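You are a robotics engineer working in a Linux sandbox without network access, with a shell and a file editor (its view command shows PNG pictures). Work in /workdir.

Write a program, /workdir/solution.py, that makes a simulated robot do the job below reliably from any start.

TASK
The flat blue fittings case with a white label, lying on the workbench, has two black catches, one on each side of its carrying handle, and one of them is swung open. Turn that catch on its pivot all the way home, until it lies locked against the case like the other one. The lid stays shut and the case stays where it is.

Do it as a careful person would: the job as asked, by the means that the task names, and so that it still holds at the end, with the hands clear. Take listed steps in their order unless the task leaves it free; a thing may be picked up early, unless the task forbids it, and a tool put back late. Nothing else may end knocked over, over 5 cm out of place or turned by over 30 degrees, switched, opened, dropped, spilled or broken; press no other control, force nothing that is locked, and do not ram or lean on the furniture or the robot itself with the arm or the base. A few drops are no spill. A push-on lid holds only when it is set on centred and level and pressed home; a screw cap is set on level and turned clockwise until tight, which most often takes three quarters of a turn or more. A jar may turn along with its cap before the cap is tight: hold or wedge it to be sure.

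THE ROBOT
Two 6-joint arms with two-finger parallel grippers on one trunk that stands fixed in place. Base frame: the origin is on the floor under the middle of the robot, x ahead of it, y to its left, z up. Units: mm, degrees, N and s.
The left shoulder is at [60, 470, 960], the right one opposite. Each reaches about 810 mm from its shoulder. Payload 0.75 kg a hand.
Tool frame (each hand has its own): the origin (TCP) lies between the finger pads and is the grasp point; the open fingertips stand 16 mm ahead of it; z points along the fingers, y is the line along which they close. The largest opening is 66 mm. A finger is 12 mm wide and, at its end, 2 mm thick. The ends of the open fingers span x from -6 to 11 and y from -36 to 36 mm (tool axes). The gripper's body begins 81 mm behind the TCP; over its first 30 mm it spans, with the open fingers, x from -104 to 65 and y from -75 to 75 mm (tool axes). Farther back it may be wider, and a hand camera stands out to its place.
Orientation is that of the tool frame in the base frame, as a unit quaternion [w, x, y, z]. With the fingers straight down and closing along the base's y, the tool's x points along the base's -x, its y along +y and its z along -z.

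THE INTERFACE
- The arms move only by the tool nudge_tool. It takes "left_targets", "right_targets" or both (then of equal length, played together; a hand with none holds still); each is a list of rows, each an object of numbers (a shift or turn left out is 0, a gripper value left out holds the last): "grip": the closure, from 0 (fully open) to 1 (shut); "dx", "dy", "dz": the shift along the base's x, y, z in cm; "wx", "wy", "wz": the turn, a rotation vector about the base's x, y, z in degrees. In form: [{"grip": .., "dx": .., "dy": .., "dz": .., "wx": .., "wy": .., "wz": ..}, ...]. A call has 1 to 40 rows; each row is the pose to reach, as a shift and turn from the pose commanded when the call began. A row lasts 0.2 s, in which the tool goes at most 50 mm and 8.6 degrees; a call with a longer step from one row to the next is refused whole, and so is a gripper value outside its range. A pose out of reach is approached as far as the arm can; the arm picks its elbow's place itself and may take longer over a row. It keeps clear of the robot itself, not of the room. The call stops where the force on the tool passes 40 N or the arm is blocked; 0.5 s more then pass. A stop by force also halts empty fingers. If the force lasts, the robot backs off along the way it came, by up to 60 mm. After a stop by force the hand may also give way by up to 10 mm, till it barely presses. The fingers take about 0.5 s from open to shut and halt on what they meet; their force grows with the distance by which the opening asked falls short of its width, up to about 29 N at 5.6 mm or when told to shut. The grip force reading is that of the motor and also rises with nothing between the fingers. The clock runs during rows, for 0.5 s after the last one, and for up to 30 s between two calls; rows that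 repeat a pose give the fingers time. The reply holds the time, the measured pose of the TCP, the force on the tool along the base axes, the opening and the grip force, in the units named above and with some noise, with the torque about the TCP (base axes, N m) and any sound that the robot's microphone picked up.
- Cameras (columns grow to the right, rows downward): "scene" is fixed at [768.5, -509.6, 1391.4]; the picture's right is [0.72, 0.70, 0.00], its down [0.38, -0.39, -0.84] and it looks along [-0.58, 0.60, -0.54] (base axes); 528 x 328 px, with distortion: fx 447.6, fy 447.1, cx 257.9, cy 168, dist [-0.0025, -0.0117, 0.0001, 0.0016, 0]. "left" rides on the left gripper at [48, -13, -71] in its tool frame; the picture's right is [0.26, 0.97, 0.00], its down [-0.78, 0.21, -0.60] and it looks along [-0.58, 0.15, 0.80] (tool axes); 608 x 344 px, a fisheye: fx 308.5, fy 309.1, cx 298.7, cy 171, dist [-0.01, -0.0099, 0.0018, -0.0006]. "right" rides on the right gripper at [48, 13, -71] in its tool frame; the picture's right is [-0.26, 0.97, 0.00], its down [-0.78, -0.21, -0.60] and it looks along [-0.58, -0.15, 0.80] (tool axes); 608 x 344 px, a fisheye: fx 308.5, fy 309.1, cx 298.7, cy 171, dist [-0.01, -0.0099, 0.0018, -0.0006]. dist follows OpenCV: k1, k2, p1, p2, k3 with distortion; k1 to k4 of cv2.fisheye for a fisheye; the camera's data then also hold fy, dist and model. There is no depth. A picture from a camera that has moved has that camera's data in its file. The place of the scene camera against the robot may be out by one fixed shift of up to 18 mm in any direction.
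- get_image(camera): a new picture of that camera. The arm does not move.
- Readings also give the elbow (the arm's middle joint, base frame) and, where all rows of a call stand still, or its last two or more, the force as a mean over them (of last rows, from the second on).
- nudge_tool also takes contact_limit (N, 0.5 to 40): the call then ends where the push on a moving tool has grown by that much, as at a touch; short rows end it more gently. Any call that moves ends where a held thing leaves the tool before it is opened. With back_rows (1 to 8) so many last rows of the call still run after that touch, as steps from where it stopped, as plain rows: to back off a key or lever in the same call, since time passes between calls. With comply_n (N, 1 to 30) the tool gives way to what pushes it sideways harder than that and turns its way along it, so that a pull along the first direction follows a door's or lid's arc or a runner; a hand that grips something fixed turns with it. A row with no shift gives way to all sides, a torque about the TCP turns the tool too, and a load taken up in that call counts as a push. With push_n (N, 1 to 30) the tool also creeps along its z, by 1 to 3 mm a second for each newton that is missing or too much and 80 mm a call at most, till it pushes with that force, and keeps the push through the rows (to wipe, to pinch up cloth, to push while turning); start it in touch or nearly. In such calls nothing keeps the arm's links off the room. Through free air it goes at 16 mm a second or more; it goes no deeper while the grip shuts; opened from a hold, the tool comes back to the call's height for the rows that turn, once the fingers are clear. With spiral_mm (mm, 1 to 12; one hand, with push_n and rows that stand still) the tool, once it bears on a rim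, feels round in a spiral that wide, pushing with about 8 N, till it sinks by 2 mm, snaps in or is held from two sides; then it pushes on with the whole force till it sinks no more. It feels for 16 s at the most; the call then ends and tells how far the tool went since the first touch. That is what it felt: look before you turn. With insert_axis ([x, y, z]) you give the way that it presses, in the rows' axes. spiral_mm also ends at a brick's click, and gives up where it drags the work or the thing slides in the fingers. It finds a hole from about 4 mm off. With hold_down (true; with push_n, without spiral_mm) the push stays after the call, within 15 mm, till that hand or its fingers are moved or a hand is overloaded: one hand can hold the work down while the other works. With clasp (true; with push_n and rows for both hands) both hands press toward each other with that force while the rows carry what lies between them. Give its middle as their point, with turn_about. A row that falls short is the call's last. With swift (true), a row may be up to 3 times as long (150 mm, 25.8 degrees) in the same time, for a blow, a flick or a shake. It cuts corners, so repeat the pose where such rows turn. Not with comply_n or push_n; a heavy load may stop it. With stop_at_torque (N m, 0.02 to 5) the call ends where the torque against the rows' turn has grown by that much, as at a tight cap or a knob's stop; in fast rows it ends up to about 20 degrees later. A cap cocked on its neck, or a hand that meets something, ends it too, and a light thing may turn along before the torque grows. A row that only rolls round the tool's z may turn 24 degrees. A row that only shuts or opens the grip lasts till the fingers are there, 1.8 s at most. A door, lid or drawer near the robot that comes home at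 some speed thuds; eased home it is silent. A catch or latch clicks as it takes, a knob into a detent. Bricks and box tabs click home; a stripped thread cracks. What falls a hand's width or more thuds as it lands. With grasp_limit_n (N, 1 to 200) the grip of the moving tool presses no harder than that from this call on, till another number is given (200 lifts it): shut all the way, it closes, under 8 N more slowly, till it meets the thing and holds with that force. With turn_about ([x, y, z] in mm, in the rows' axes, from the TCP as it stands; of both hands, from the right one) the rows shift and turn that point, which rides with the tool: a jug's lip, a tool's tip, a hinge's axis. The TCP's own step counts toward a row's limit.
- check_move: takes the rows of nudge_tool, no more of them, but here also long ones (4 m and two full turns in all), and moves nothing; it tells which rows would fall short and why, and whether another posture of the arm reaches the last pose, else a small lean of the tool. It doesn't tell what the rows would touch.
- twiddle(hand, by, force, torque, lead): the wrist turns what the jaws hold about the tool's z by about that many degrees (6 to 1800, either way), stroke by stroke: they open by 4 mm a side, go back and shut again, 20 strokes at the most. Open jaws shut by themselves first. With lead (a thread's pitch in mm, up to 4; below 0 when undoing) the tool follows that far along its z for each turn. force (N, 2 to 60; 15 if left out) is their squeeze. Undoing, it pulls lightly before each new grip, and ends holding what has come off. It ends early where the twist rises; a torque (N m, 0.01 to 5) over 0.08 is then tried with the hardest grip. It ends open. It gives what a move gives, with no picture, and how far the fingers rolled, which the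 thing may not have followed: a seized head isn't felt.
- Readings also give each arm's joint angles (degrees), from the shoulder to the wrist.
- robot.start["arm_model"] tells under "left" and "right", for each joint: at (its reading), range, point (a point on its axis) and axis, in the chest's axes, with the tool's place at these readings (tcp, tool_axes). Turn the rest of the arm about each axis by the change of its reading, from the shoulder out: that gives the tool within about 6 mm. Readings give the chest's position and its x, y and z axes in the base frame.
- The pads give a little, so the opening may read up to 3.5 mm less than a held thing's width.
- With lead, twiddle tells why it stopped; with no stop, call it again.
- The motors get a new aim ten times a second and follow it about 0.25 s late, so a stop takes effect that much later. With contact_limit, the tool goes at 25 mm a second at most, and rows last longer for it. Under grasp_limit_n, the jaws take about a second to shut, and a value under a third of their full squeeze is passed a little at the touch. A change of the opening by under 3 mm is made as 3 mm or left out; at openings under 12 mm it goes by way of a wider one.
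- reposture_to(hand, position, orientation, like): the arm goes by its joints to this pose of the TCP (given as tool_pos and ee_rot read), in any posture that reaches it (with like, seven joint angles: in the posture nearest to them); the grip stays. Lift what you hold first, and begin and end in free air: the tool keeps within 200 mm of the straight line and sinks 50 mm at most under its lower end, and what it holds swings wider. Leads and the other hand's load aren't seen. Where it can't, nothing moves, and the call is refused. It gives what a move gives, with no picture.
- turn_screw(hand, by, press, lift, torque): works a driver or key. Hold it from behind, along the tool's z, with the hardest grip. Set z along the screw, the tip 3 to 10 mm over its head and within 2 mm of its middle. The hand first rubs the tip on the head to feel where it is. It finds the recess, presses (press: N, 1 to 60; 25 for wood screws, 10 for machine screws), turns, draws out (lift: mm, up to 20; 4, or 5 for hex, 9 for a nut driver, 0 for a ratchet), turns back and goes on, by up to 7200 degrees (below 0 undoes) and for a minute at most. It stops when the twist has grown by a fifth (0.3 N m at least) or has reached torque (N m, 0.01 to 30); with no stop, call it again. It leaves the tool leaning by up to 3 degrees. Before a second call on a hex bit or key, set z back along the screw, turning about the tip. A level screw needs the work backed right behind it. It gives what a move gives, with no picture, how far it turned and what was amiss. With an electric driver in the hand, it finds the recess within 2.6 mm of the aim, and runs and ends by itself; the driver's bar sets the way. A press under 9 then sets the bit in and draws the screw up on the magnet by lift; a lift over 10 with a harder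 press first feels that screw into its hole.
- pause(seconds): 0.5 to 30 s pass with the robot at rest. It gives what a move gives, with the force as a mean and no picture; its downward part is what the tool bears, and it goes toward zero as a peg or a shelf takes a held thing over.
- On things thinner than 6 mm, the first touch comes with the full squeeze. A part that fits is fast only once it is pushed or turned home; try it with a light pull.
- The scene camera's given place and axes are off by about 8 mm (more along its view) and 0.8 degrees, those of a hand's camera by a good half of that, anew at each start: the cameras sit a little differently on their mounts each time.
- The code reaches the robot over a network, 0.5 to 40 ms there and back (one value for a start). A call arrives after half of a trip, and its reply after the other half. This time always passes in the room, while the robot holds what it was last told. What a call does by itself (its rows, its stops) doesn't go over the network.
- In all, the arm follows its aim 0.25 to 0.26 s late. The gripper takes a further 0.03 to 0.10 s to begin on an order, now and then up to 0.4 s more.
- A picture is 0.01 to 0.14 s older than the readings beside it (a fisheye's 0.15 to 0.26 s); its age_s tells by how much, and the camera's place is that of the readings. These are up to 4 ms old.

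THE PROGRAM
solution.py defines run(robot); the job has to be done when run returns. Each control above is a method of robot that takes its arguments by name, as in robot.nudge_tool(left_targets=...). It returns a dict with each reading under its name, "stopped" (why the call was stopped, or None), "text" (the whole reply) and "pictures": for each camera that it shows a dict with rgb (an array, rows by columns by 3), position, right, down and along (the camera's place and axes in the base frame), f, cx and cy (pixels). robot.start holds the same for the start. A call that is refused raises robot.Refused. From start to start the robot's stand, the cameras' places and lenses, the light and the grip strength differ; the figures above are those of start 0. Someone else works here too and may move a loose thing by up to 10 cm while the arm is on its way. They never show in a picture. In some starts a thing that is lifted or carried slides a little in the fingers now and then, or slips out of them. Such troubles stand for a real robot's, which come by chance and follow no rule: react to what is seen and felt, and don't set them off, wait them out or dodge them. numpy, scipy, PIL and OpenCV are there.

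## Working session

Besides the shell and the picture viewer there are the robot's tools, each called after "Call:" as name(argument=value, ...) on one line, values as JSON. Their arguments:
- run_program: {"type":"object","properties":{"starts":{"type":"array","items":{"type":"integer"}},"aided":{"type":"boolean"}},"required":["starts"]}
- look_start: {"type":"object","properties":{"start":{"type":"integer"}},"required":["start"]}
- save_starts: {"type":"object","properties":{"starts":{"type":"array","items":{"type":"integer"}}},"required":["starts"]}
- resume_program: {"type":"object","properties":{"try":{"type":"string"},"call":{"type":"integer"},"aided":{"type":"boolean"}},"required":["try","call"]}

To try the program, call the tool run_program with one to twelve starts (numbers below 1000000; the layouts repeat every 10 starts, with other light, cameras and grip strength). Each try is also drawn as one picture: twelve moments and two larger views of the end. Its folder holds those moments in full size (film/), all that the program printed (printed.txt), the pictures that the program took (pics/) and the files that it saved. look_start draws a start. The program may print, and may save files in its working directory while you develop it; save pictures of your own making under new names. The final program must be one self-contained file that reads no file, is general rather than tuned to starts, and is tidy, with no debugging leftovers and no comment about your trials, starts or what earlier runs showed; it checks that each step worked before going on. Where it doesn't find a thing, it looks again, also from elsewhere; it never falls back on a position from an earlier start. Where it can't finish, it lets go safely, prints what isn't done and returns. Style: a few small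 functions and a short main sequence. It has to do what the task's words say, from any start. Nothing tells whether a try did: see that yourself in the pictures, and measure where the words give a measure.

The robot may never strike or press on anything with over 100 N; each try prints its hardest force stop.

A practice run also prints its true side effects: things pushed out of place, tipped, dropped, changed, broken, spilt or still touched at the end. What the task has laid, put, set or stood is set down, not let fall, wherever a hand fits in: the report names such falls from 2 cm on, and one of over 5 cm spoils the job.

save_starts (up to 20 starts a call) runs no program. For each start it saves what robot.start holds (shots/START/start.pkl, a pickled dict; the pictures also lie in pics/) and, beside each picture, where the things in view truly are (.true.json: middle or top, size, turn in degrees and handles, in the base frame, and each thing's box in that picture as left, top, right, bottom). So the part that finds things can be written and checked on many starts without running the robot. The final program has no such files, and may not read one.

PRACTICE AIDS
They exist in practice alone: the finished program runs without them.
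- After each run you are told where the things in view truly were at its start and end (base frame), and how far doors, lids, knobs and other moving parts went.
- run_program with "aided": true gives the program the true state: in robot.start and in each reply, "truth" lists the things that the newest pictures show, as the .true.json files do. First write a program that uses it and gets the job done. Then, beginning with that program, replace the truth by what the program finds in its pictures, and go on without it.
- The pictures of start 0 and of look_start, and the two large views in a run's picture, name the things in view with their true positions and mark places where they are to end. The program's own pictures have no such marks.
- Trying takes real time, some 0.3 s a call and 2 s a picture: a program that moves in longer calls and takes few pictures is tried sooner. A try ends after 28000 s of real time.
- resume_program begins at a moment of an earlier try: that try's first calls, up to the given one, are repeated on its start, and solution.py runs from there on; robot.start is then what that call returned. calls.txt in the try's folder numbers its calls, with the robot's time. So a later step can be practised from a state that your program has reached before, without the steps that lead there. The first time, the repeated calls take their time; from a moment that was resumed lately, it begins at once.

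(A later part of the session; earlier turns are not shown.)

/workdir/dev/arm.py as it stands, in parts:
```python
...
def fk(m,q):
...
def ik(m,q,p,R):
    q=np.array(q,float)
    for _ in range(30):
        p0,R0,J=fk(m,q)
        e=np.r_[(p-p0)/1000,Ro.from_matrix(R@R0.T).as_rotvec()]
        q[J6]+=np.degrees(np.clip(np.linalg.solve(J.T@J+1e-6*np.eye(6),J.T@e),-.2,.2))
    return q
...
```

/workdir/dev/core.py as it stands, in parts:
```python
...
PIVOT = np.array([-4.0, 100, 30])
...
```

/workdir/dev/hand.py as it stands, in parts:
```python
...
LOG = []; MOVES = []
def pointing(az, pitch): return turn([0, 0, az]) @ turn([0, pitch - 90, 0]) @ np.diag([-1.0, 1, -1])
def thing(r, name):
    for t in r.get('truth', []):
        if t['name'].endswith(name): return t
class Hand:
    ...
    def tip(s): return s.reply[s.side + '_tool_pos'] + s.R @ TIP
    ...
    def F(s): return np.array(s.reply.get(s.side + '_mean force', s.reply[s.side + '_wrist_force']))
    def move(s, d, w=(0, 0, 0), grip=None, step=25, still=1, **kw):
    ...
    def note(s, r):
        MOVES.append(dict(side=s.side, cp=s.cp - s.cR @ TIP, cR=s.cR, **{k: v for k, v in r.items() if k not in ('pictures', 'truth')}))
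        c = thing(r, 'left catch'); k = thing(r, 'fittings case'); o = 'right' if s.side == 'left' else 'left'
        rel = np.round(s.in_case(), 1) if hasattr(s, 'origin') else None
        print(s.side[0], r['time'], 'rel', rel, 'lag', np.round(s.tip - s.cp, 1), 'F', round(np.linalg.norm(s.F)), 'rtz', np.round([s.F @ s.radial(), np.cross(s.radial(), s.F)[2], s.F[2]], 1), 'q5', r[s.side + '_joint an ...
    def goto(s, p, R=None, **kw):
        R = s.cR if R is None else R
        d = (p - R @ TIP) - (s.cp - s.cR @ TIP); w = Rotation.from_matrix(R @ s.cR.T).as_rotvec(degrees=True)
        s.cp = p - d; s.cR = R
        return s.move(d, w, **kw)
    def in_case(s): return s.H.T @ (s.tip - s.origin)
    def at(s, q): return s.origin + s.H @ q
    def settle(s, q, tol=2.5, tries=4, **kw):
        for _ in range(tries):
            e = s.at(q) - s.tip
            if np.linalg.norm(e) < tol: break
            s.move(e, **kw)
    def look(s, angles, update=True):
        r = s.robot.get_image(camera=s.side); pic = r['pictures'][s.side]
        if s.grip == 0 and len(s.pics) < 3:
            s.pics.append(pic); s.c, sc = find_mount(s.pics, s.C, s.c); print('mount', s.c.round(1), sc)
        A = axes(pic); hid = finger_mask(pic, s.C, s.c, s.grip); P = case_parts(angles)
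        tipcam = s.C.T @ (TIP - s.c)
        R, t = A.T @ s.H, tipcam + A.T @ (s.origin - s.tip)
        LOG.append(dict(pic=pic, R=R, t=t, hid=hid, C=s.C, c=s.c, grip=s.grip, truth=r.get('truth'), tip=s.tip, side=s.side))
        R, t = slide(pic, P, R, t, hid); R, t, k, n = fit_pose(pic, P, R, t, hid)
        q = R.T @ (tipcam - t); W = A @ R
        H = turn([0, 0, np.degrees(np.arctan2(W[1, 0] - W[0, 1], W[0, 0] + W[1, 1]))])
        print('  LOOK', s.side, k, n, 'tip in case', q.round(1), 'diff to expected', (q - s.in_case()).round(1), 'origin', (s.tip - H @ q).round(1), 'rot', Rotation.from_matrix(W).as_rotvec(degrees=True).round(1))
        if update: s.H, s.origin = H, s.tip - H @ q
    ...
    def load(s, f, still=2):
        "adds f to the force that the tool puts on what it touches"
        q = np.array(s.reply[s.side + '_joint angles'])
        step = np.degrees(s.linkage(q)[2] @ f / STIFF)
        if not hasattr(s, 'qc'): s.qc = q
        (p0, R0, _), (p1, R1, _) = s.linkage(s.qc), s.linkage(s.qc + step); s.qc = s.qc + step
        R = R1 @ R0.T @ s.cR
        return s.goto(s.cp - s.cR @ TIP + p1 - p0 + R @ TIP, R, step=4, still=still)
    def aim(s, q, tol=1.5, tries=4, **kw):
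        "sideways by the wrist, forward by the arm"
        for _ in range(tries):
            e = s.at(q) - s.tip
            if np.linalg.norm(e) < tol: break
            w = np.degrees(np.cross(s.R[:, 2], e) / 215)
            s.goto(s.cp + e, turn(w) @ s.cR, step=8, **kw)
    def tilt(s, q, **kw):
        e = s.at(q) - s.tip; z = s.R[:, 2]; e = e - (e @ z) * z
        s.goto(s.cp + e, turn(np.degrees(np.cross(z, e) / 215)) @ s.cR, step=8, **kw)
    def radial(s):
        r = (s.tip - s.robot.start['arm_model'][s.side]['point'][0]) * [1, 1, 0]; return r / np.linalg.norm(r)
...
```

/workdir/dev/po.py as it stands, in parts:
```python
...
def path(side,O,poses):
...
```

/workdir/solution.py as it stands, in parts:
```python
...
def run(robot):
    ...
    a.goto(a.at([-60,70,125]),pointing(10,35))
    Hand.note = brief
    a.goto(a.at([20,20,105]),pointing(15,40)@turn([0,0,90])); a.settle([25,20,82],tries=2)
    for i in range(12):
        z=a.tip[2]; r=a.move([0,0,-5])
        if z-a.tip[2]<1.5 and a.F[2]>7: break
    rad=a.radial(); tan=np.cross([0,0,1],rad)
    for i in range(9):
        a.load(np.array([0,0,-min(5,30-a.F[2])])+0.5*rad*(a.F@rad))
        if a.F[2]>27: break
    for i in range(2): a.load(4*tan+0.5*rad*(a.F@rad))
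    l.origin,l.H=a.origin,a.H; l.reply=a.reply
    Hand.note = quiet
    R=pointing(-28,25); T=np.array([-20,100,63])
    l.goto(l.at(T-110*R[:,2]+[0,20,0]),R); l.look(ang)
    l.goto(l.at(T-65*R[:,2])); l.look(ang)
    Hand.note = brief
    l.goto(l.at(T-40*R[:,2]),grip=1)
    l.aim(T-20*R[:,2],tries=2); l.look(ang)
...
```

Call:
run_program(starts=[4], aided=true)

```text
start 4: the program ran to its end; ended at 60 s after 46 calls; force stops 0; side effects: none; picture: runs/017_start4/film.png
truly, at the start (base frame, mm): copper fittings case left catch middle [571.0, -50.0, 890.0], turned to 70.0 degrees (shut 0.0, open 70.0); copper fittings case right catch middle [588.0, -250.0, 913.0], turned to 0.0 degrees (shut 0.0, open 70.0); copper fittings case lid middle [708.0, -150.0, 923.0], turned to -0.0 degrees (shut 0.0, open 110.0); fittings case middle [687.0, -150.0, 887.0], turned -90.0 degrees; second clamp jaw middle [691.0, -387.0, 871.0], turned to -0.0 degrees (shut 0.0, open 36.0); aluminium foot block middle [650.0, 180.0, 870.0], turned -87.0 degrees; spring clamp middle [699.0, -416.0, 870.0], turned 2.0 degrees
truly, at the end (base frame, mm): copper fittings case left catch middle [606.0, -45.0, 912.0], turned to 5.5 degrees (shut 0.0, open 70.0); copper fittings case lid middle [718.0, -157.0, 923.0], turned to -0.0 degrees (shut 0.0, open 110.0); copper fittings case right catch middle [589.0, -245.0, 913.0], turned to 0.0 degrees (shut 0.0, open 70.0); fittings case middle [698.0, -155.0, 887.0], turned -96.0 degrees; aluminium foot block middle [650.0, 180.0, 870.0], turned -87.0 degrees; second clamp jaw middle [691.0, -387.0, 871.0], turned to -0.0 degrees (shut 0.0, open 36.0); spring clamp middle [873.0, -20.0, 870.0],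 turned -85.0 degrees; spring clamp middle [699.0, -416.0, 870.0], turned 2.0 degrees; first clamp jaw middle [902.0, -11.0, 871.0], turned to -0.0 degrees (shut 0.0, open 36.0); third clamp jaw middle [703.0, -480.0, 871.0], turned to -0.0 degrees (shut 0.0, open 36.0); foam backer rod offcut middle [895.0, -370.0, 878.0]; vacuum pump switch middle [1000.0, -145.0, 954.0], turned to -0.0 degrees (shut 0.0, open 44.0); spring clamp middle [707.0, -509.0, 870.0], turned -6.0 degrees; spring clamp middle [788.0, 365.0, 870.0], turned -2.0 degrees; drill chuck middle [910.0, 220.0, 1034.0], turned to 0.0 degrees (shut 0.0, open 360.0)
truly, parts that move: copper fittings case left catch turns from 0 (shut) to 70 (open) degrees: 70 at the start, 4.4 to 70 on the way, 5.5 at the end; copper fittings case right catch turns from 0 (shut) to 70 (open) degrees: 0 at the start, 0 to 0 on the way, 0 at the end; copper fittings case lid turns from 0 (shut) to 110 (open) degrees: -0 at the start, -0 to -0 on the way, -0 at the end; second clamp jaw turns from 0 (shut) to 36 (open) degrees: -0 at the start, -0 to -0 on the way, -0 at the end; first clamp jaw turns from 0 (shut) to 36 (open) degrees: -0 at the start, -0 to -0 on the way, -0 at the end; second top drawer slides from 0 (shut) to 315 (open) mm: 0 at the start, 0 to 0 on the way, 0 at the end; third clamp jaw turns from 0 (shut) to 36 (open) degrees: -0 at the start, -0 to -0 on the way, -0 at the end; vacuum pump switch turns from 0 (shut) to 44 (open) degrees: -0 at the start, -0 to -0 on the way, -0 at the end
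88.0, -150.0], -90.0)  
r 31.9 [29.6 21.5 74.6] lag [13.  1. 56.] rtz [ 6.5  0.1 23. ] o 5.0 5.5 ([688.0, -150.0], -90.0)  
r 33.6 [29.6 21.4 74.3] lag [16.  0. 70.] rtz [ 6.8 -0.4 28.4] o 6.0 5.5 ([688.0, -150.0], -90.0)  
r 35.4 [29.8 21.5 74.3] lag [ 13. -12.  67.] rtz [-0.4 -2.6 29. ] o 4.0 5.5 ([688.0, -150.0], -90.0)  
r 36.9 [29.8 21.7 74.3] lag [ 13. -24.  67.] rtz [-6.2 -9.2 27.8] o 5.0 5.5 ([688.0, -150.0], -90.0)  
mount [ 45.4  -9.3 -65.7] 0.780859541059037
  LOOK left 268 374 tip in case [-129.4  153.3  112.5] diff to expected [-19.7 -15.6   3.4] origin [ 620.8 -123.3  854.4] rot [-3.   3.3  3.4]
mount [ 45.4  -9.3 -65.7] 0.8001318735813877
  LOOK left 325 464 tip in case [-73.9 133.6  87.3] diff to expected [1.4 2.8 0.2] origin [ 619.6 -126.1  854.2] rot [-3.2  3.5  3.4]
l 45.0 [-54.7 120.4  76.2] lag [-4.  0. -4.] rtz [-15.    0.9   5.6] o 30.0 5.5 ([688.0, -149.0], -90.0)  
l 46.3 [-36.5 108.1  71.7] lag [-4. -0. -3.] rtz [-16.6  -0.3   5.9] o 31.0 5.5 ([688.0, -149.0], -90.0)  
  LOOK left 400 505 tip in case [-35.1 110.2  70.7] diff to expected [ 1.4  2.2 -1. ] origin [ 617.9 -128.6  855.1] rot [-3.4  3.6  3.1]
l 47.8 [-23.2  99.5  62.6] lag [-4. -1. -4.] rtz [-18.9   0.7   6. ] o 31.0 5.5 ([688.0, -149.0], -90.0)  
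  LOOK left 394 542 tip in case [-21.6 100.4  62.3] diff to expected [ 1.5  0.9 -0.2] origin [ 616.3 -129.6  855.3] rot [-3.6  3.5  3.1]
l 48.8 [-20.5  97.9  61. ] lag [-4. -3. -5.] rtz [-19.8   0.2   6.5] o 30.0 5.3 ([688.0, -149.0], -90.0)  
l 50.4 [-20.3  97.4  61.4] lag [ -3. -14.  -6.] rtz [-20.1  -1.7   5.8] o 29.0 5.1 ([688.0, -149.0], -90.0)  
l 51.9 [-20.1  98.   60.1] lag [ -3. -24.  -8.] rtz [-19.3  -4.    5.3] o 30.0 4.8 ([688.0, -149.0], -90.0)  
l 53.4 [-19.5  98.5  60.2] lag [ -3. -34.  -9.] rtz [-8.  -9.7  3.3] o 28.0 4.4 ([688.0, -149.0], -90.0)  
l 55.0 [-14.6 102.9  60.9] lag [ -2. -39.  -9.] rtz [-14.1  -9.9   4.2] o 28.0 4.4 ([690.0, -150.0], -92.0)  
l 56.5 [ 18.9 137.8  62.9] lag [-3. -1. -7.] rtz [-17.9   1.8   4.6] o 31.0 5.5 ([698.0, -155.0], -96.0)  
l 57.5 [  2.2 143.1  32.2] lag [ -4.   2. -31.] rtz [22.6 -3.5 -9.5] o 29.0 5.5 ([698.0, -155.0], -96.0)  
l 58.6 [-28.4 158.8  52.8] lag [ -2.   0. -27.] rtz [20.8 -1.  -8. ] o 30.0 5.5 ([698.0, -155.0], -96.0)  
  LOOK left 346 491 tip in case [-53.3 151.1  53.5] diff to expected [-24.9  -7.7   0.7] origin [ 630.  -124.   854.4] rot [-3.6  2.9 -1.5]
r 60.2 [24.7 20.1 79.5] lag [ -5.   1. -25.] rtz [-6.6 -1.2 -7.5] o 20.0 5.5 ([698.0, -155.0], -96.0)
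```

```bash
cd /workdir; python3 - <<'EOF'
s=open('dev/hand.py').read()
s=s.replace("        print('  LOOK', s.side, k, n, 'tip in case', q.round(1), 'diff to expected', (q - s.in_case()).round(1), 'origin', (s.tip - H @ q).round(1), 'rot', Rotation.from_matrix(W).as_rotvec(degrees=True).round(1))",
"        print('  LOOK', k, n, 'tip', q.round(1), 'diff', (q - s.in_case()).round(1), 'rot', Rotation.from_matrix(W).as_rotvec(degrees=True).round(1)); s.W = W")
s=s.replace("; print('mount', s.c.round(1), sc)","")
open('dev/hand.py','w').write(s)
EOF
cat > dev/ex12.py <<'EOF'
def brief(s, r):
    k = thing(r, 'fittings case'); c = thing(r, 'left catch')
    print(r['time'], np.round(s.in_case(), 1), 'lag', np.round([(s.tip-s.cp) @ s.radial(), np.cross(s.radial(), s.tip-s.cp)[2], (s.tip-s.cp)[2]]), 'rtz', np.round([s.F @ s.radial(), np.cross(s.radial(), s.F)[2], s.F[2]]), 'w', r['right_width'], r['right_grasp_force'], c and c['now'], k and (k['centre'][:2], k['yaw']), (r['stopped'] or '')[:20], r.get('heard',''))
quiet = lambda s, r: None
def pinch_pose(az, p, i):
    z = pointing(az, p)[:, 2]; psi = np.radians(az) - np.arccos(np.tan(np.radians(i)) * np.tan(np.radians(p)))
    c = np.r_[np.cos(np.radians(i)) * np.array([np.cos(psi), np.sin(psi)]), np.sin(np.radians(i))]
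    return np.c_[np.cross(z, c), -c, z], c
def run(robot):
    np.set_printoptions(suppress=True)
    Hand.note = quiet
    a=Hand(robot,'right'); l=Hand(robot,'left')
    l.move([-30,80,30])
    a.origin=np.array(thing(robot.start,'left catch')['pivot'])-PIVOT; a.H=np.eye(3)
    ang={1:70,-1:0}
    P=PIVOT
    a.goto(a.at(P+[-120,-30,90]),pointing(5,30)); a.look(ang)
    a.goto(a.at(P+[-90,-8,25]),pointing(5,25)); a.look(ang)
    a.goto(a.at(P+[-70,-4,8]),grip=1); a.aim(P+[-62,-3,2],tries=2); a.look(ang)
    a.aim(P+[-50,-1,-4],tries=1); a.aim(P+[-39,0,-8],tries=2)
    for q in ([-37,0,6],[-30,0,20],[-21,0,32],[-17,0,37]):
        a.tilt(P+q)
    ang={1:5,-1:0}
    a.goto(a.at([-60,80,125]),pointing(10,45))
    Hand.note = brief
    R,c=pinch_pose(42,50,20); w=44
    U=np.array([15,88,70.4]); T=U-c*w/2-R@[6,0,.5]; print('T',T.round(1),'P',(T-c*w/2).round(1))
    a.goto(a.at(T+[-25,-25,40]),a.W@R,grip=1-w/66); a.look(ang)
    a.goto(a.at(T+[-8,-5,16]),a.W@R@a.R.T@a.cR); a.look(ang)
    a.settle(T+[0,0,4],tries=2,tol=1.5)
    for i in range(8):
        z=a.tip[2]; r=a.move([0,0,-5])
        if z-a.tip[2]<1.5 and a.F[2]>7: break
    rad=a.radial()
    for i in range(6):
        a.load(np.array([0,0,-min(5,25-a.F[2])])+0.5*rad*(a.F@rad))
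        if a.F[2]>22: break
    for k in range(1,6):
        r=a.move([0,0,0],grip=1-(w-3.2*k)/66,still=0)
        if 'click' in r['text'] or r['stopped']: break
    a.move([0,0,0],grip=1-w/66,still=0)
    a.goto(a.tip+[-5,-5,45],a.R); a.look({1:0,-1:0},False)
    pickle.dump(LOG,open('log.pkl','wb'))
EOF
cat dev/core.py dev/hand.py dev/ex12.py > solution.py
```

```text
(no output)
```

Call:
run_program(starts=[0], aided=true)

```text
start 0: the program ran to its end; ended at 60 s after 36 calls; force stops 0; side effects: none; picture: runs/018_start0/film.png
truly, at the start (base frame, mm): copper fittings case left catch middle [521.0, -100.0, 890.0], turned to 70.0 degrees (shut 0.0, open 70.0); copper fittings case right catch middle [538.0, -300.0, 913.0], turned to 0.0 degrees (shut 0.0, open 70.0); copper fittings case lid middle [658.0, -200.0, 923.0], turned to -0.0 degrees (shut 0.0, open 110.0); fittings case middle [638.0, -200.0, 887.0], turned -90.0 degrees; second clamp jaw middle [641.0, -437.0, 871.0], turned to -0.0 degrees (shut 0.0, open 36.0); spring clamp middle [649.0, -466.0, 870.0], turned 2.0 degrees; aluminium foot block middle [600.0, 130.0, 870.0], turned -87.0 degrees; third clamp jaw middle [653.0, -529.0, 871.0], turned to -0.0 degrees (shut 0.0, open 36.0); spring clamp middle [657.0, -559.0, 870.0], turned -6.0 degrees; aluminium foot block middle [600.0, 250.0, 870.0], turned -89.0 degrees
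truly, at the end (base frame, mm): copper fittings case left catch middle [530.0, -103.0, 912.0], turned to 5.5 degrees (shut 0.0, open 70.0); copper fittings case lid middle [654.0, -201.0, 923.0], turned to -0.0 degrees (shut 0.0, open 110.0); fittings case middle [633.0, -201.0, 887.0], turned -89.0 degrees; aluminium foot block middle [600.0, 130.0, 870.0], turned -87.0 degrees; spring clamp middle [823.0, -70.0, 870.0], turned -85.0 degrees; first clamp jaw middle [852.0, -60.0, 871.0], turned to -0.0 degrees (shut 0.0, open 36.0); aluminium foot block middle [600.0, 250.0, 870.0], turned -89.0 degrees; spring clamp middle [649.0, -466.0, 870.0], turned 2.0 degrees; vacuum pump switch middle [950.0, -195.0, 954.0], turned to -0.0 degrees (shut 0.0, open 44.0); drill chuck middle [860.0, 170.0, 1034.0], turned to 0.0 degrees (shut 0.0, open 360.0); pillar drill switch middle [790.0, 170.0, 1174.0], turned to -0.0 degrees (shut 0.0, open 44.0); drill quill middle [860.0, 170.0, 1094.0], slid to -0.0 (shut 0.0, open 50.0)
truly, parts that move: copper fittings case left catch turns from 0 (shut) to 70 (open) degrees: 70 at the start, 4.2 to 70 on the way, 5.5 at the end; copper fittings case right catch turns from 0 (shut) to 70 (open) degrees: 0 at the start, 0 to 0 on the way, 0 at the end; copper fittings case lid turns from 0 (shut) to 110 (open) degrees: -0 at the start, -0 to -0 on the way, -0 at the end; second clamp jaw turns from 0 (shut) to 36 (open) degrees: -0 at the start, -0 to -0 on the way, -0 at the end; third clamp jaw turns from 0 (shut) to 36 (open) degrees: -0 at the start, -0 to -0 on the way, -0 at the end; first clamp jaw turns from 0 (shut) to 36 (open) degrees: -0 at the start, -0 to -0 on the way, -0 at the end; second top drawer slides from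 0 (shut) to 315 (open) mm: 0 at the start, 0 to 0 on the way, 0 at the end; vacuum pump switch turns from 0 (shut) to 44 (open) degrees: -0 at the start, -0 to -0 on the way, -0 at the end
  LOOK 385 491 tip [-130.6   70.2  121.4] diff [-7.5  1.3 -4.2] rot [-0.8 -2.2 -1.1]
  LOOK 481 555 tip [-97.4  86.3  55.3] diff [ 0.2 -3.4  0.6] rot [-0.1 -3.  -1. ]
  LOOK 434 485 tip [-64.3  96.9  31.2] diff [ 1.  -0.  -1.2] rot [-0.3 -3.1 -0.8]
T [ -3.6 100.6  66.5] P [-22.7 108.4  59. ]
23.1 [-31.9  76.  103.7] lag [-2.  2. -3.] rtz [-19.   1.  -2.] w 44.5 0.0 5.5 ([638.0, -200.0], -90.0)  
  LOOK 239 276 tip [-28.1  73.5 114.8] diff [ 3.9 -2.5 11.1] rot [-1.1  0.8  0.4]
24.4 [-15.9  90.   78. ] lag [-7. -2. -5.] rtz [-19.   2.  -1.] w 44.5 0.0 5.5 ([638.0, -200.0], -90.0)  
  LOOK 240 297 tip [-15.1  90.1  78.6] diff [0.8 0.1 0.6] rot [-1.1  1.1  0.6]
25.4 [ -3.9 100.   71.3] lag [-7. -2. -4.] rtz [-19.  -0.  -2.] w 44.5 0.1 5.5 ([638.0, -200.0], -90.0)  
26.4 [ -2.5 101.3  70.4] lag [-6. -2.  0.] rtz [-19.  -1.   3.] w 44.5 0.1 5.5 ([638.0, -200.0], -90.0)  
27.3 [ -0.7 102.5  70.3] lag [-3. -2.  5.] rtz [-7.  0.  6.] w 44.5 0.8 5.5 ([638.0, -199.0], -90.0)  
28.2 [  0.9 104.2  70.2] lag [-1. -2. 10.] rtz [ 0. -2. 10.] w 44.7 0.4 5.5 ([639.0, -199.0], -90.0)  
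29.9 [  1.2 104.5  69.7] lag [ 4. -2. 24.] rtz [-12.  -1.  13.] w 45.0 1.2 5.5 ([639.0, -199.0], -90.0)  
32.1 [  0.4 103.9  69. ] lag [13. -2. 43.] rtz [ 2. -0. 20.] w 46.3 5.4 5.5 ([639.0, -199.0], -90.0)  
33.8 [  0.  103.8  68.7] lag [17. -2. 56.] rtz [ 9. -1. 27.] w 46.8 6.6 5.5 ([639.0, -199.0], -90.0)  
35.3 [  0.7 103.2  69.1] lag [17. -3. 56.] rtz [ 8. -1. 25.] w 43.7 8.6 5.4 ([638.0, -199.0], -90.0)  
40.8 [  0.7 103.   69.2] lag [17. -3. 56.] rtz [ 8. -1. 26.] w 43.2 15.9 4.9 ([638.0, -199.0], -90.0)  
46.3 [  0.4 102.9  69.4] lag [17. -3. 57.] rtz [10. -2. 28.] w 41.6 24.3 4.2 ([638.0, -199.0], -90.0)  
51.9 [  0.2 102.8  69.5] lag [17. -3. 57.] rtz [ 8. -2. 28.] w 41.3 23.4 4.3 ([638.0, -199.0], -90.0)  
57.4 [  0.3 102.6  69.3] lag [17. -3. 56.] rtz [ 5. -2. 27.] w 41.3 23.5 4.2 ([638.0, -199.0], -90.0)  
58.6 [ -1.1 103.5  68.9] lag [16. -1. 56.] rtz [ 1. -0. 26.] w 46.5 6.8 5.5 ([639.0, -199.0], -90.0)  
60.4 [-11.6  98.5  87.5] lag [ -4.   3. -26.] rtz [-2.  0. -9.] w 44.2 0.0 5.5 ([633.0, -201.0], -89.0)  
  LOOK 216 299 tip [ -3.7 102.1  87.1] diff [ 7.9  3.5 -0.4] rot [-0.2 -0.2  0. ]
```

```bash
cd /workdir; python3 - <<'EOF'
s=open('dev/ex12.py').read()
s=s.replace("pinch_pose(42,50,20); w=44","pinch_pose(55,52,10); w=42")
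s=s.replace("    a.settle(T+[0,0,4],tries=2,tol=1.5)","    a.settle(T+[-2,-2,4],tries=2,tol=1.5); Hand.note=quiet")
s=s.replace("-min(5,25-a.F[2])","-min(5,30-a.F[2])").replace("if a.F[2]>22: break","if a.F[2]>27: break\n    Hand.note=brief; a.note(a.reply)")
s=s.replace("range(1,6)","range(1,5)")
s=s.replace("    a.move([0,0,0],grip=1-w/66,still=0)\n","""    for k in range(5):
        if 'click' in r['text'] or r['stopped']: break
        r=a.load(np.array([3.,0,0]))
    a.move([0,0,0],grip=1-w/66,still=0)
""")
s=s.replace("a.goto(a.tip+[-5,-5,45],a.R)","a.goto(a.tip+[0,0,45],a.R)")
open('dev/ex12.py','w').write(s)
EOF
cat dev/core.py dev/hand.py dev/ex12.py > solution.py
```

```text
(no output)
```

Call:
run_program(starts=[0,3], aided=true)

```text
start 0: the program ran to its end; ended at 45 s after 35 calls; force stops 1, the hardest at 40 N; side effects: none; picture: runs/019_start0/film.png
truly, at the start (base frame, mm): copper fittings case left catch middle [521.0, -100.0, 890.0], turned to 70.0 degrees (shut 0.0, open 70.0); copper fittings case right catch middle [538.0, -300.0, 913.0], turned to 0.0 degrees (shut 0.0, open 70.0); copper fittings case lid middle [658.0, -200.0, 923.0], turned to -0.0 degrees (shut 0.0, open 110.0); fittings case middle [638.0, -200.0, 887.0], turned -90.0 degrees; second clamp jaw middle [641.0, -437.0, 871.0], turned to -0.0 degrees (shut 0.0, open 36.0); spring clamp middle [649.0, -466.0, 870.0], turned 2.0 degrees; aluminium foot block middle [600.0, 130.0, 870.0], turned -87.0 degrees; third clamp jaw middle [653.0, -529.0, 871.0], turned to -0.0 degrees (shut 0.0, open 36.0); spring clamp middle [657.0, -559.0, 870.0], turned -6.0 degrees; aluminium foot block middle [600.0, 250.0, 870.0], turned -89.0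 degrees
truly, at the end (base frame, mm): copper fittings case left catch middle [539.0, -98.0, 912.0], turned to 5.5 degrees (shut 0.0, open 70.0); copper fittings case lid middle [660.0, -200.0, 923.0], turned to -0.0 degrees (shut 0.0, open 110.0); fittings case middle [640.0, -200.0, 887.0], turned -91.0 degrees; aluminium foot block middle [600.0, 130.0, 870.0], turned -87.0 degrees; spring clamp middle [823.0, -70.0, 870.0], turned -85.0 degrees; first clamp jaw middle [852.0, -60.0, 871.0], turned to -0.0 degrees (shut 0.0, open 36.0); aluminium foot block middle [600.0, 250.0, 870.0], turned -89.0 degrees; spring clamp middle [649.0, -466.0, 870.0], turned 2.0 degrees; vacuum pump switch middle [950.0, -195.0, 954.0], turned to -0.0 degrees (shut 0.0, open 44.0); pillar drill switch middle [790.0, 170.0, 1174.0], turned to -0.0 degrees (shut 0.0, open 44.0); drill chuck middle [860.0, 170.0, 1034.0], turned to 0.0 degrees (shut 0.0, open 360.0); drill quill middle [860.0, 170.0, 1094.0], slid to -0.0 (shut 0.0, open 50.0); foam backer rod offcut middle [845.0, -420.0, 878.0]
truly, parts that move: copper fittings case left catch turns from 0 (shut) to 70 (open) degrees: 70 at the start, 4.7 to 70 on the way, 5.5 at the end; copper fittings case right catch turns from 0 (shut) to 70 (open) degrees: 0 at the start, 0 to 0 on the way, 0 at the end; copper fittings case lid turns from 0 (shut) to 110 (open) degrees: -0 at the start, -0 to -0 on the way, -0 at the end; second clamp jaw turns from 0 (shut) to 36 (open) degrees: -0 at the start, -0 to -0 on the way, -0 at the end; third clamp jaw turns from 0 (shut) to 36 (open) degrees: -0 at the start, -0 to -0 on the way, -0 at the end; first clamp jaw turns from 0 (shut) to 36 (open) degrees: -0 at the start, -0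 to -0 on the way, -0 at the end; second top drawer slides from 0 (shut) to 315 (open) mm: 0 at the start, 0 to 0 on the way, 0 at the end; vacuum pump switch turns from 0 (shut) to 44 (open) degrees: -0 at the start, -0 to -0 on the way, -0 at the end
  LOOK 385 491 tip [-131.1   69.4  121.1] diff [-7.5  0.6 -4. ] rot [-0.9 -2.3 -1.1]
  LOOK 479 553 tip [-98.1  87.4  54.2] diff [ 0.4 -2.5 -0.2] rot [-0.3 -2.8 -0.9]
  LOOK 426 488 tip [-65.6  97.7  31.6] diff [ 0.7 -0.4 -0.6] rot [-0.3 -3.1 -0.8]
T [ -3.1 100.2  70.7] P [-22.3 107.9  67. ]
22.9 [-32.2  74.1 108. ] lag [-4.  2. -3.] rtz [-18.   3.  -3.] w 41.6 0.2 5.5 ([639.0, -200.0], -90.0)  
  LOOK 216 234 tip [-28.1  70.2 119.5] diff [ 4.1 -3.9 11.5] rot [-1.   0.9  0.5]
24.2 [-14.3  91.   83.2] lag [-5. -1. -4.] rtz [-20.   1.  -2.] w 41.6 0.1 5.5 ([639.0, -200.0], -90.0)  
  LOOK 229 263 tip [-14.1  92.3  82.9] diff [ 0.2  1.4 -0.3] rot [-1.1  0.9  0.6]
25.3 [-5.6 97.9 74.8] lag [-6. -1. -3.] rtz [-20.   1.  -2.] w 41.6 0.0 5.5 ([639.0, -200.0], -90.0)  
35.3 [ -3.4 100.4  72.5] lag [21.  0. 68.] rtz [-1.  2. 29.] w 43.7 6.3 5.5 ([639.0, -199.0], -91.0)  
36.0 [-2.5 99.8 72.6] lag [21. -1. 68.] rtz [11. -0. 32.] w 40.8 5.5 5.5 ([639.0, -199.0], -90.0)  
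36.9 [-1.9 99.4 72.7] lag [22. -1. 68.] rtz [ 7. -0. 31.] w 39.0 11.1 5.1 ([639.0, -199.0], -90.0)  
42.5 [-2.3 99.  72.8] lag [21. -1. 68.] rtz [ 4. -0. 31.] w 37.7 14.5 4.7 ([639.0, -200.0], -90.0)  
43.3 [ -3.9 100.5  72.3] lag [0. 0. 0.] rtz [ 9. -1. 33.] w 46.3 0.0 5.5 ([640.0, -200.0], -91.0) stopped in row 1 (ri 
44.3 [ -2.5 100.1  73.4] lag [ 1. -1.  1.] rtz [-3.  1. -1.] w 42.1 0.1 5.5 ([640.0, -200.0], -91.0)  
45.4 [-1.6 98.8 99.8] lag [ -0.  -2. -19.] rtz [-2. -0. -9.] w 42.1 0.1 5.5 ([640.0, -200.0], -91.0)  
  LOOK 206 280 tip [ -0.9  98.4 101.6] diff [ 0.7 -0.5  1.7] rot [-0.  -0.1 -1.6]

start 3: the program ran to its end; ended at 41 s after 34 calls; force stops 0; side effects: none; picture: runs/019_start3/film.png
truly, at the start (base frame, mm): copper fittings case left catch middle [521.0, -100.0, 890.0], turned to 70.0 degrees (shut 0.0, open 70.0); copper fittings case right catch middle [538.0, -300.0, 913.0], turned to 0.0 degrees (shut 0.0, open 70.0); copper fittings case lid middle [658.0, -200.0, 923.0], turned to -0.0 degrees (shut 0.0, open 110.0); fittings case middle [637.0, -200.0, 887.0], turned -90.0 degrees; second clamp jaw middle [641.0, -437.0, 871.0], turned to -0.0 degrees (shut 0.0, open 36.0); aluminium foot block middle [600.0, 130.0, 870.0], turned -87.0 degrees; spring clamp middle [649.0, -466.0, 870.0], turned 2.0 degrees; aluminium foot block middle [600.0, 250.0, 870.0], turned -89.0 degrees; third clamp jaw middle [653.0, -530.0, 871.0], turned to -0.0 degrees (shut 0.0, open 36.0)
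truly, at the end (base frame, mm): copper fittings case left catch middle [536.0, -102.0, 913.0], turned to 0.0 degrees (shut 0.0, open 70.0); copper fittings case lid middle [657.0, -201.0, 923.0], turned to -0.0 degrees (shut 0.0, open 110.0); fittings case middle [637.0, -201.0, 887.0], turned -90.0 degrees; copper fittings case right catch middle [537.0, -302.0, 913.0], turned to 0.0 degrees (shut 0.0, open 70.0); aluminium foot block middle [600.0, 130.0, 870.0], turned -87.0 degrees; spring clamp middle [823.0, -70.0, 870.0], turned -85.0 degrees; first clamp jaw middle [852.0, -61.0, 871.0], turned to -0.0 degrees (shut 0.0, open 36.0); second clamp jaw middle [641.0, -437.0, 871.0], turned to -0.0 degrees (shut 0.0, open 36.0); aluminium foot block middle [600.0, 250.0, 870.0], turned -89.0 degrees; spring clamp middle [649.0, -466.0, 870.0], turned 2.0 degrees; vacuum pump switch middle [950.0, -195.0, 954.0], turned to -0.0 degrees (shut 0.0, open 44.0); drill chuck middle [860.0, 170.0, 1034.0], turned to 0.0 degrees (shut 0.0, open 360.0); pillar drill switch middle [790.0, 170.0, 1174.0], turned to -0.0 degrees (shut 0.0, open 44.0); drill quill middle [860.0, 170.0, 1094.0], slid to -0.0 (shut 0.0, open 50.0); foam backer rod offcut middle [845.0, -420.0, 878.0]; third clamp jaw middle [653.0, -530.0, 871.0], turned to -0.0 degrees (shut 0.0, open 36.0)
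truly, parts that move: copper fittings case left catch turns from 0 (shut) to 70 (open) degrees: 70 at the start, -0 to 70 on the way, 0 at the end; copper fittings case right catch turns from 0 (shut) to 70 (open) degrees: 0 at the start, 0 to 0 on the way, 0 at the end; copper fittings case lid turns from 0 (shut) to 110 (open) degrees: -0 at the start, -0 to -0 on the way, -0 at the end; second clamp jaw turns from 0 (shut) to 36 (open) degrees: -0 at the start, -0 to -0 on the way, -0 at the end; third clamp jaw turns from 0 (shut) to 36 (open) degrees: -0 at the start, -0 to -0 on the way, -0 at the end; first clamp jaw turns from 0 (shut) to 36 (open) degrees: -0 at the start, -0 to -0 on the way, -0 at the end; second top drawer slides from 0 (shut) to 315 (open) mm: 0 at the start, 0 to 0 on the way, 0 at the end; vacuum pump switch turns from 0 (shut) to 44 (open) degrees: -0 at the start, -0 to -0 on the way, -0 at the end
  LOOK 329 447 tip [-142.7   84.9  124.4] diff [-17.   13.8  -1.4] rot [-1.5 -1.1 -3.8]
  LOOK 454 540 tip [-99.5  87.3  50.9] diff [-1.4 -5.2 -5. ] rot [ 0.2 -2.5 -3.3]
  LOOK 314 343 tip [-64.   95.5  32.1] diff [ 1.3 -1.3  0.4] rot [-0.4 -2.6 -3.4]
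T [ -3.1 100.2  70.7] P [-22.3 107.9  67. ]
23.8 [-32.8  74.4 109.7] lag [-4.  2. -1.] rtz [-17.   3.  -3.] w 41.6 0.0 5.4 ([638.0, -200.0], -90.0)  
  LOOK 178 185 tip [-18.9  60.5 126.6] diff [ 13.9 -14.   16.9] rot [-1.4  4.1  0.5]
25.3 [-12.9  92.9  85.7] lag [-3. -1. -1.] rtz [-21.   2.  -1.] w 41.6 0.1 5.4 ([638.0, -200.0], -90.0)  
  LOOK 224 246 tip [-12.6  95.1  83.4] diff [ 0.2  2.1 -2.3] rot [-1.8  4.1  1.3]
26.4 [-8.5 98.2 74. ] lag [-5.  1. -2.] rtz [-20.   3.   1.] w 41.6 0.0 5.4 ([638.0, -200.0], -90.0)  
27.3 [-3.7 99.5 74.3] lag [-4.  1. -2.] rtz [-20.   3.  -1.] w 41.6 0.0 5.4 ([638.0, -200.0], -90.0)  
34.6 [ -1.7 100.2  72.9] lag [14.  3. 49.] rtz [15.  0. 28.] w 42.7 3.0 5.4 ([639.0, -200.0], -90.0)  
35.9 [-1.2 99.6 73. ] lag [14.  2. 50.] rtz [12.  1. 26.] w 40.1 4.6 5.4 ([638.0, -200.0], -90.0)  
37.3 [-1.  99.3 73.1] lag [15.  2. 50.] rtz [15.  0. 26.] w 39.2 10.9 4.6 ([638.0, -200.0], -90.0)  
38.8 [-0.7 98.6 73.6] lag [14.  1. 50.] rtz [15. -0. 27.] w 34.0 6.8 -0.0 ([638.0, -200.0], -90.0)  click
39.7 [ -3.3 100.   72.8] lag [13.  4. 49.] rtz [14.  0. 29.] w 42.8 2.9 0.0 ([639.0, -200.0], -90.0)  
41.2 [-6.9 99.9 90. ] lag [ -3.   2. -28.] rtz [-3.  1. -8.] w 42.1 0.1 0.0 ([637.0, -201.0], -90.0)  
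  LOOK 212 215 tip [ -4.1 102.9  89.5] diff [ 2.7  3.  -0.5] rot [-2.1  4.2  1.6]
```

```bash
cd /workdir; cat > dev/po2.py <<'EOF'
import sys; sys.path.insert(0,'dev')
from po import *
def pinch(az,p,i,flip):
    z = pointing(az, p)[:, 2]; psi = np.radians(az) - np.arccos(np.tan(np.radians(i)) * np.tan(np.radians(p)))
    c = np.r_[np.cos(np.radians(i)) * np.array([np.cos(psi), np.sin(psi)]), np.sin(np.radians(i))]
    R=np.c_[np.cross(z, c), -c, z]
    return (R*[-1,-1,1] if flip else R), c, np.degrees(psi)
m=am['right']
def solve(O,tip,R,q): 
    q=ik(m,q,np.array(O)+tip-15.5*R[:,2],R); p1,_,J=fk(m,q); r=(p1-m['point'][0])*[1,1,0]; r/=np.linalg.norm(r)
    Ji=np.linalg.inv(J.T)[:3]
    return q, abs(Ji.T@r)@[.0,2.03,1.15,0,0,0], abs(Ji[2])@[.0,2.03,1.15,0,0,0]
q,f,_=solve([600,-150,860],[-43,100,22],pointing(5,25),[38,35,0,75,-60,30,60]); print('lift B (seen 18.5)',round(f,1))
q,f,_=solve([550,-200,860],[-5,98,74],pinch(55,52,10,0)[0],[38,35,0,75,20,30,-40]); print('pinch A (seen 20)',round(f,1))
for az,p,i,fl in ((55,52,10,0),(45,50,15,0),(42,50,20,0),(45,48,18,0),(50,42,12,1),(50,38,12,1),(55,35,12,1),(60,35,10,1),(60,30,10,1),(65,30,10,1),(70,25,10,1)):
    R,c,psi=pinch(az,p,i,fl); xd=R[:,0]*(-1 if fl else 1)
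    s='%s psi %.0f peq %.0f'%((az,p,i,fl),psi,np.degrees(np.arctan2(-R[2,2],-xd[2])))
    for O in ([600,-150,860],[550,-200,860]):
        q,f,v=solve(O,[-3,100,71],R,[38,35,0,75,20,30,130 if fl else -40]); s+=' | q456 %s fr %.0f v %.0f'%(q[4:],f,v)
    print(s,'block',np.array([-3,100,71])-97*R[:,2]-104*R[:,0])
EOF
python3 dev/po2.py | tail -13
```

```text
lift B (seen 18.5) 12.6
pinch A (seen 20) 13.4
(55, 52, 10, 0) psi -22 peq 53 | q456 [ 17.  50. -44.] fr 22 v 4 | q456 [ 22.  39. -52.] fr 14 v 4 block [-16. 132. 209.]
(45, 50, 15, 0) psi -26 peq 52 | q456 [  8.  42. -37.] fr 19 v 4 | q456 [ 12.  31. -42.] fr 13 v 4 block [-25. 137. 206.]
(42, 50, 20, 0) psi -22 peq 55 | q456 [  5.  42. -40.] fr 19 v 4 | q456 [  8.  31. -44.] fr 13 v 4 block [-36. 145. 202.]
(45, 48, 18, 0) psi -24 peq 51 | q456 [  9.  38. -42.] fr 18 v 4 | q456 [ 15.  28. -48.] fr 13 v 4 block [-34. 137. 205.]
(50, 42, 12, 1) psi -29 peq 43 | q456 [ 24.  30. 132.] fr 16 v 4 | q456 [ 36.  22. 118.] fr 12 v 4 block [-70. -25.  62.]
(50, 38, 12, 1) psi -30 peq 39 | q456 [ 32.  24. 125.] fr 15 v 4 | q456 [ 52.  18. 103.] fr 12 v 4 block [-71. -24.  52.]
(55, 35, 12, 1) psi -26 peq 36 | q456 [ 49.  25. 106.] fr 15 v 4 | q456 [69. 22. 83.] fr 11 v 5 block [-60. -27.  44.]
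(60, 35, 10, 1) psi -23 peq 36 | q456 [ 52.  30. 102.] fr 15 v 4 | q456 [69. 27. 82.] fr 12 v 4 block [-53. -30.  43.]
(60, 30, 10, 1) psi -24 peq 31 | q456 [68. 28. 87.] fr 14 v 4 | q456 [86. 27. 65.] fr 11 v 5 block [-52. -27.  31.]
(65, 30, 10, 1) psi -19 peq 31 | q456 [67. 34. 85.] fr 15 v 4 | q456 [82. 33. 67.] fr 11 v 4 block [-41. -31.  31.]
(70, 25, 10, 1) psi -15 peq 25 | q456 [78. 40. 73.] fr 15 v 4 | q456 [89. 41. 57.] fr 11 v 4 block [-29. -30.  19.]
```

```bash
cd /workdir; cat > dev/show.py <<'EOF'
import sys,pickle,cv2,numpy as np
out=[]
for run,i in zip(sys.argv[1::2],sys.argv[2::2]):
    if run.startswith('shots'): im=pickle.load(open(run+'/start.pkl','rb'))['pictures'][i]['rgb']
    else: im=pickle.load(open(run+'/log.pkl','rb'))[int(i)]['pic']['rgb']
    out.append(im[::-1,::-1,::-1])
while len(out)%2: out.append(out[0]*0)
cv2.imwrite('dev/a.png',np.vstack([np.hstack(out[i:i+2]) for i in range(0,len(out),2)]))
EOF
python3 dev/show.py shots/7 right runs/019_start3 0 runs/019_start3 3 runs/019_start3 4 runs/019_start3 5 runs/019_start0 5
```

```text
(no output)
```

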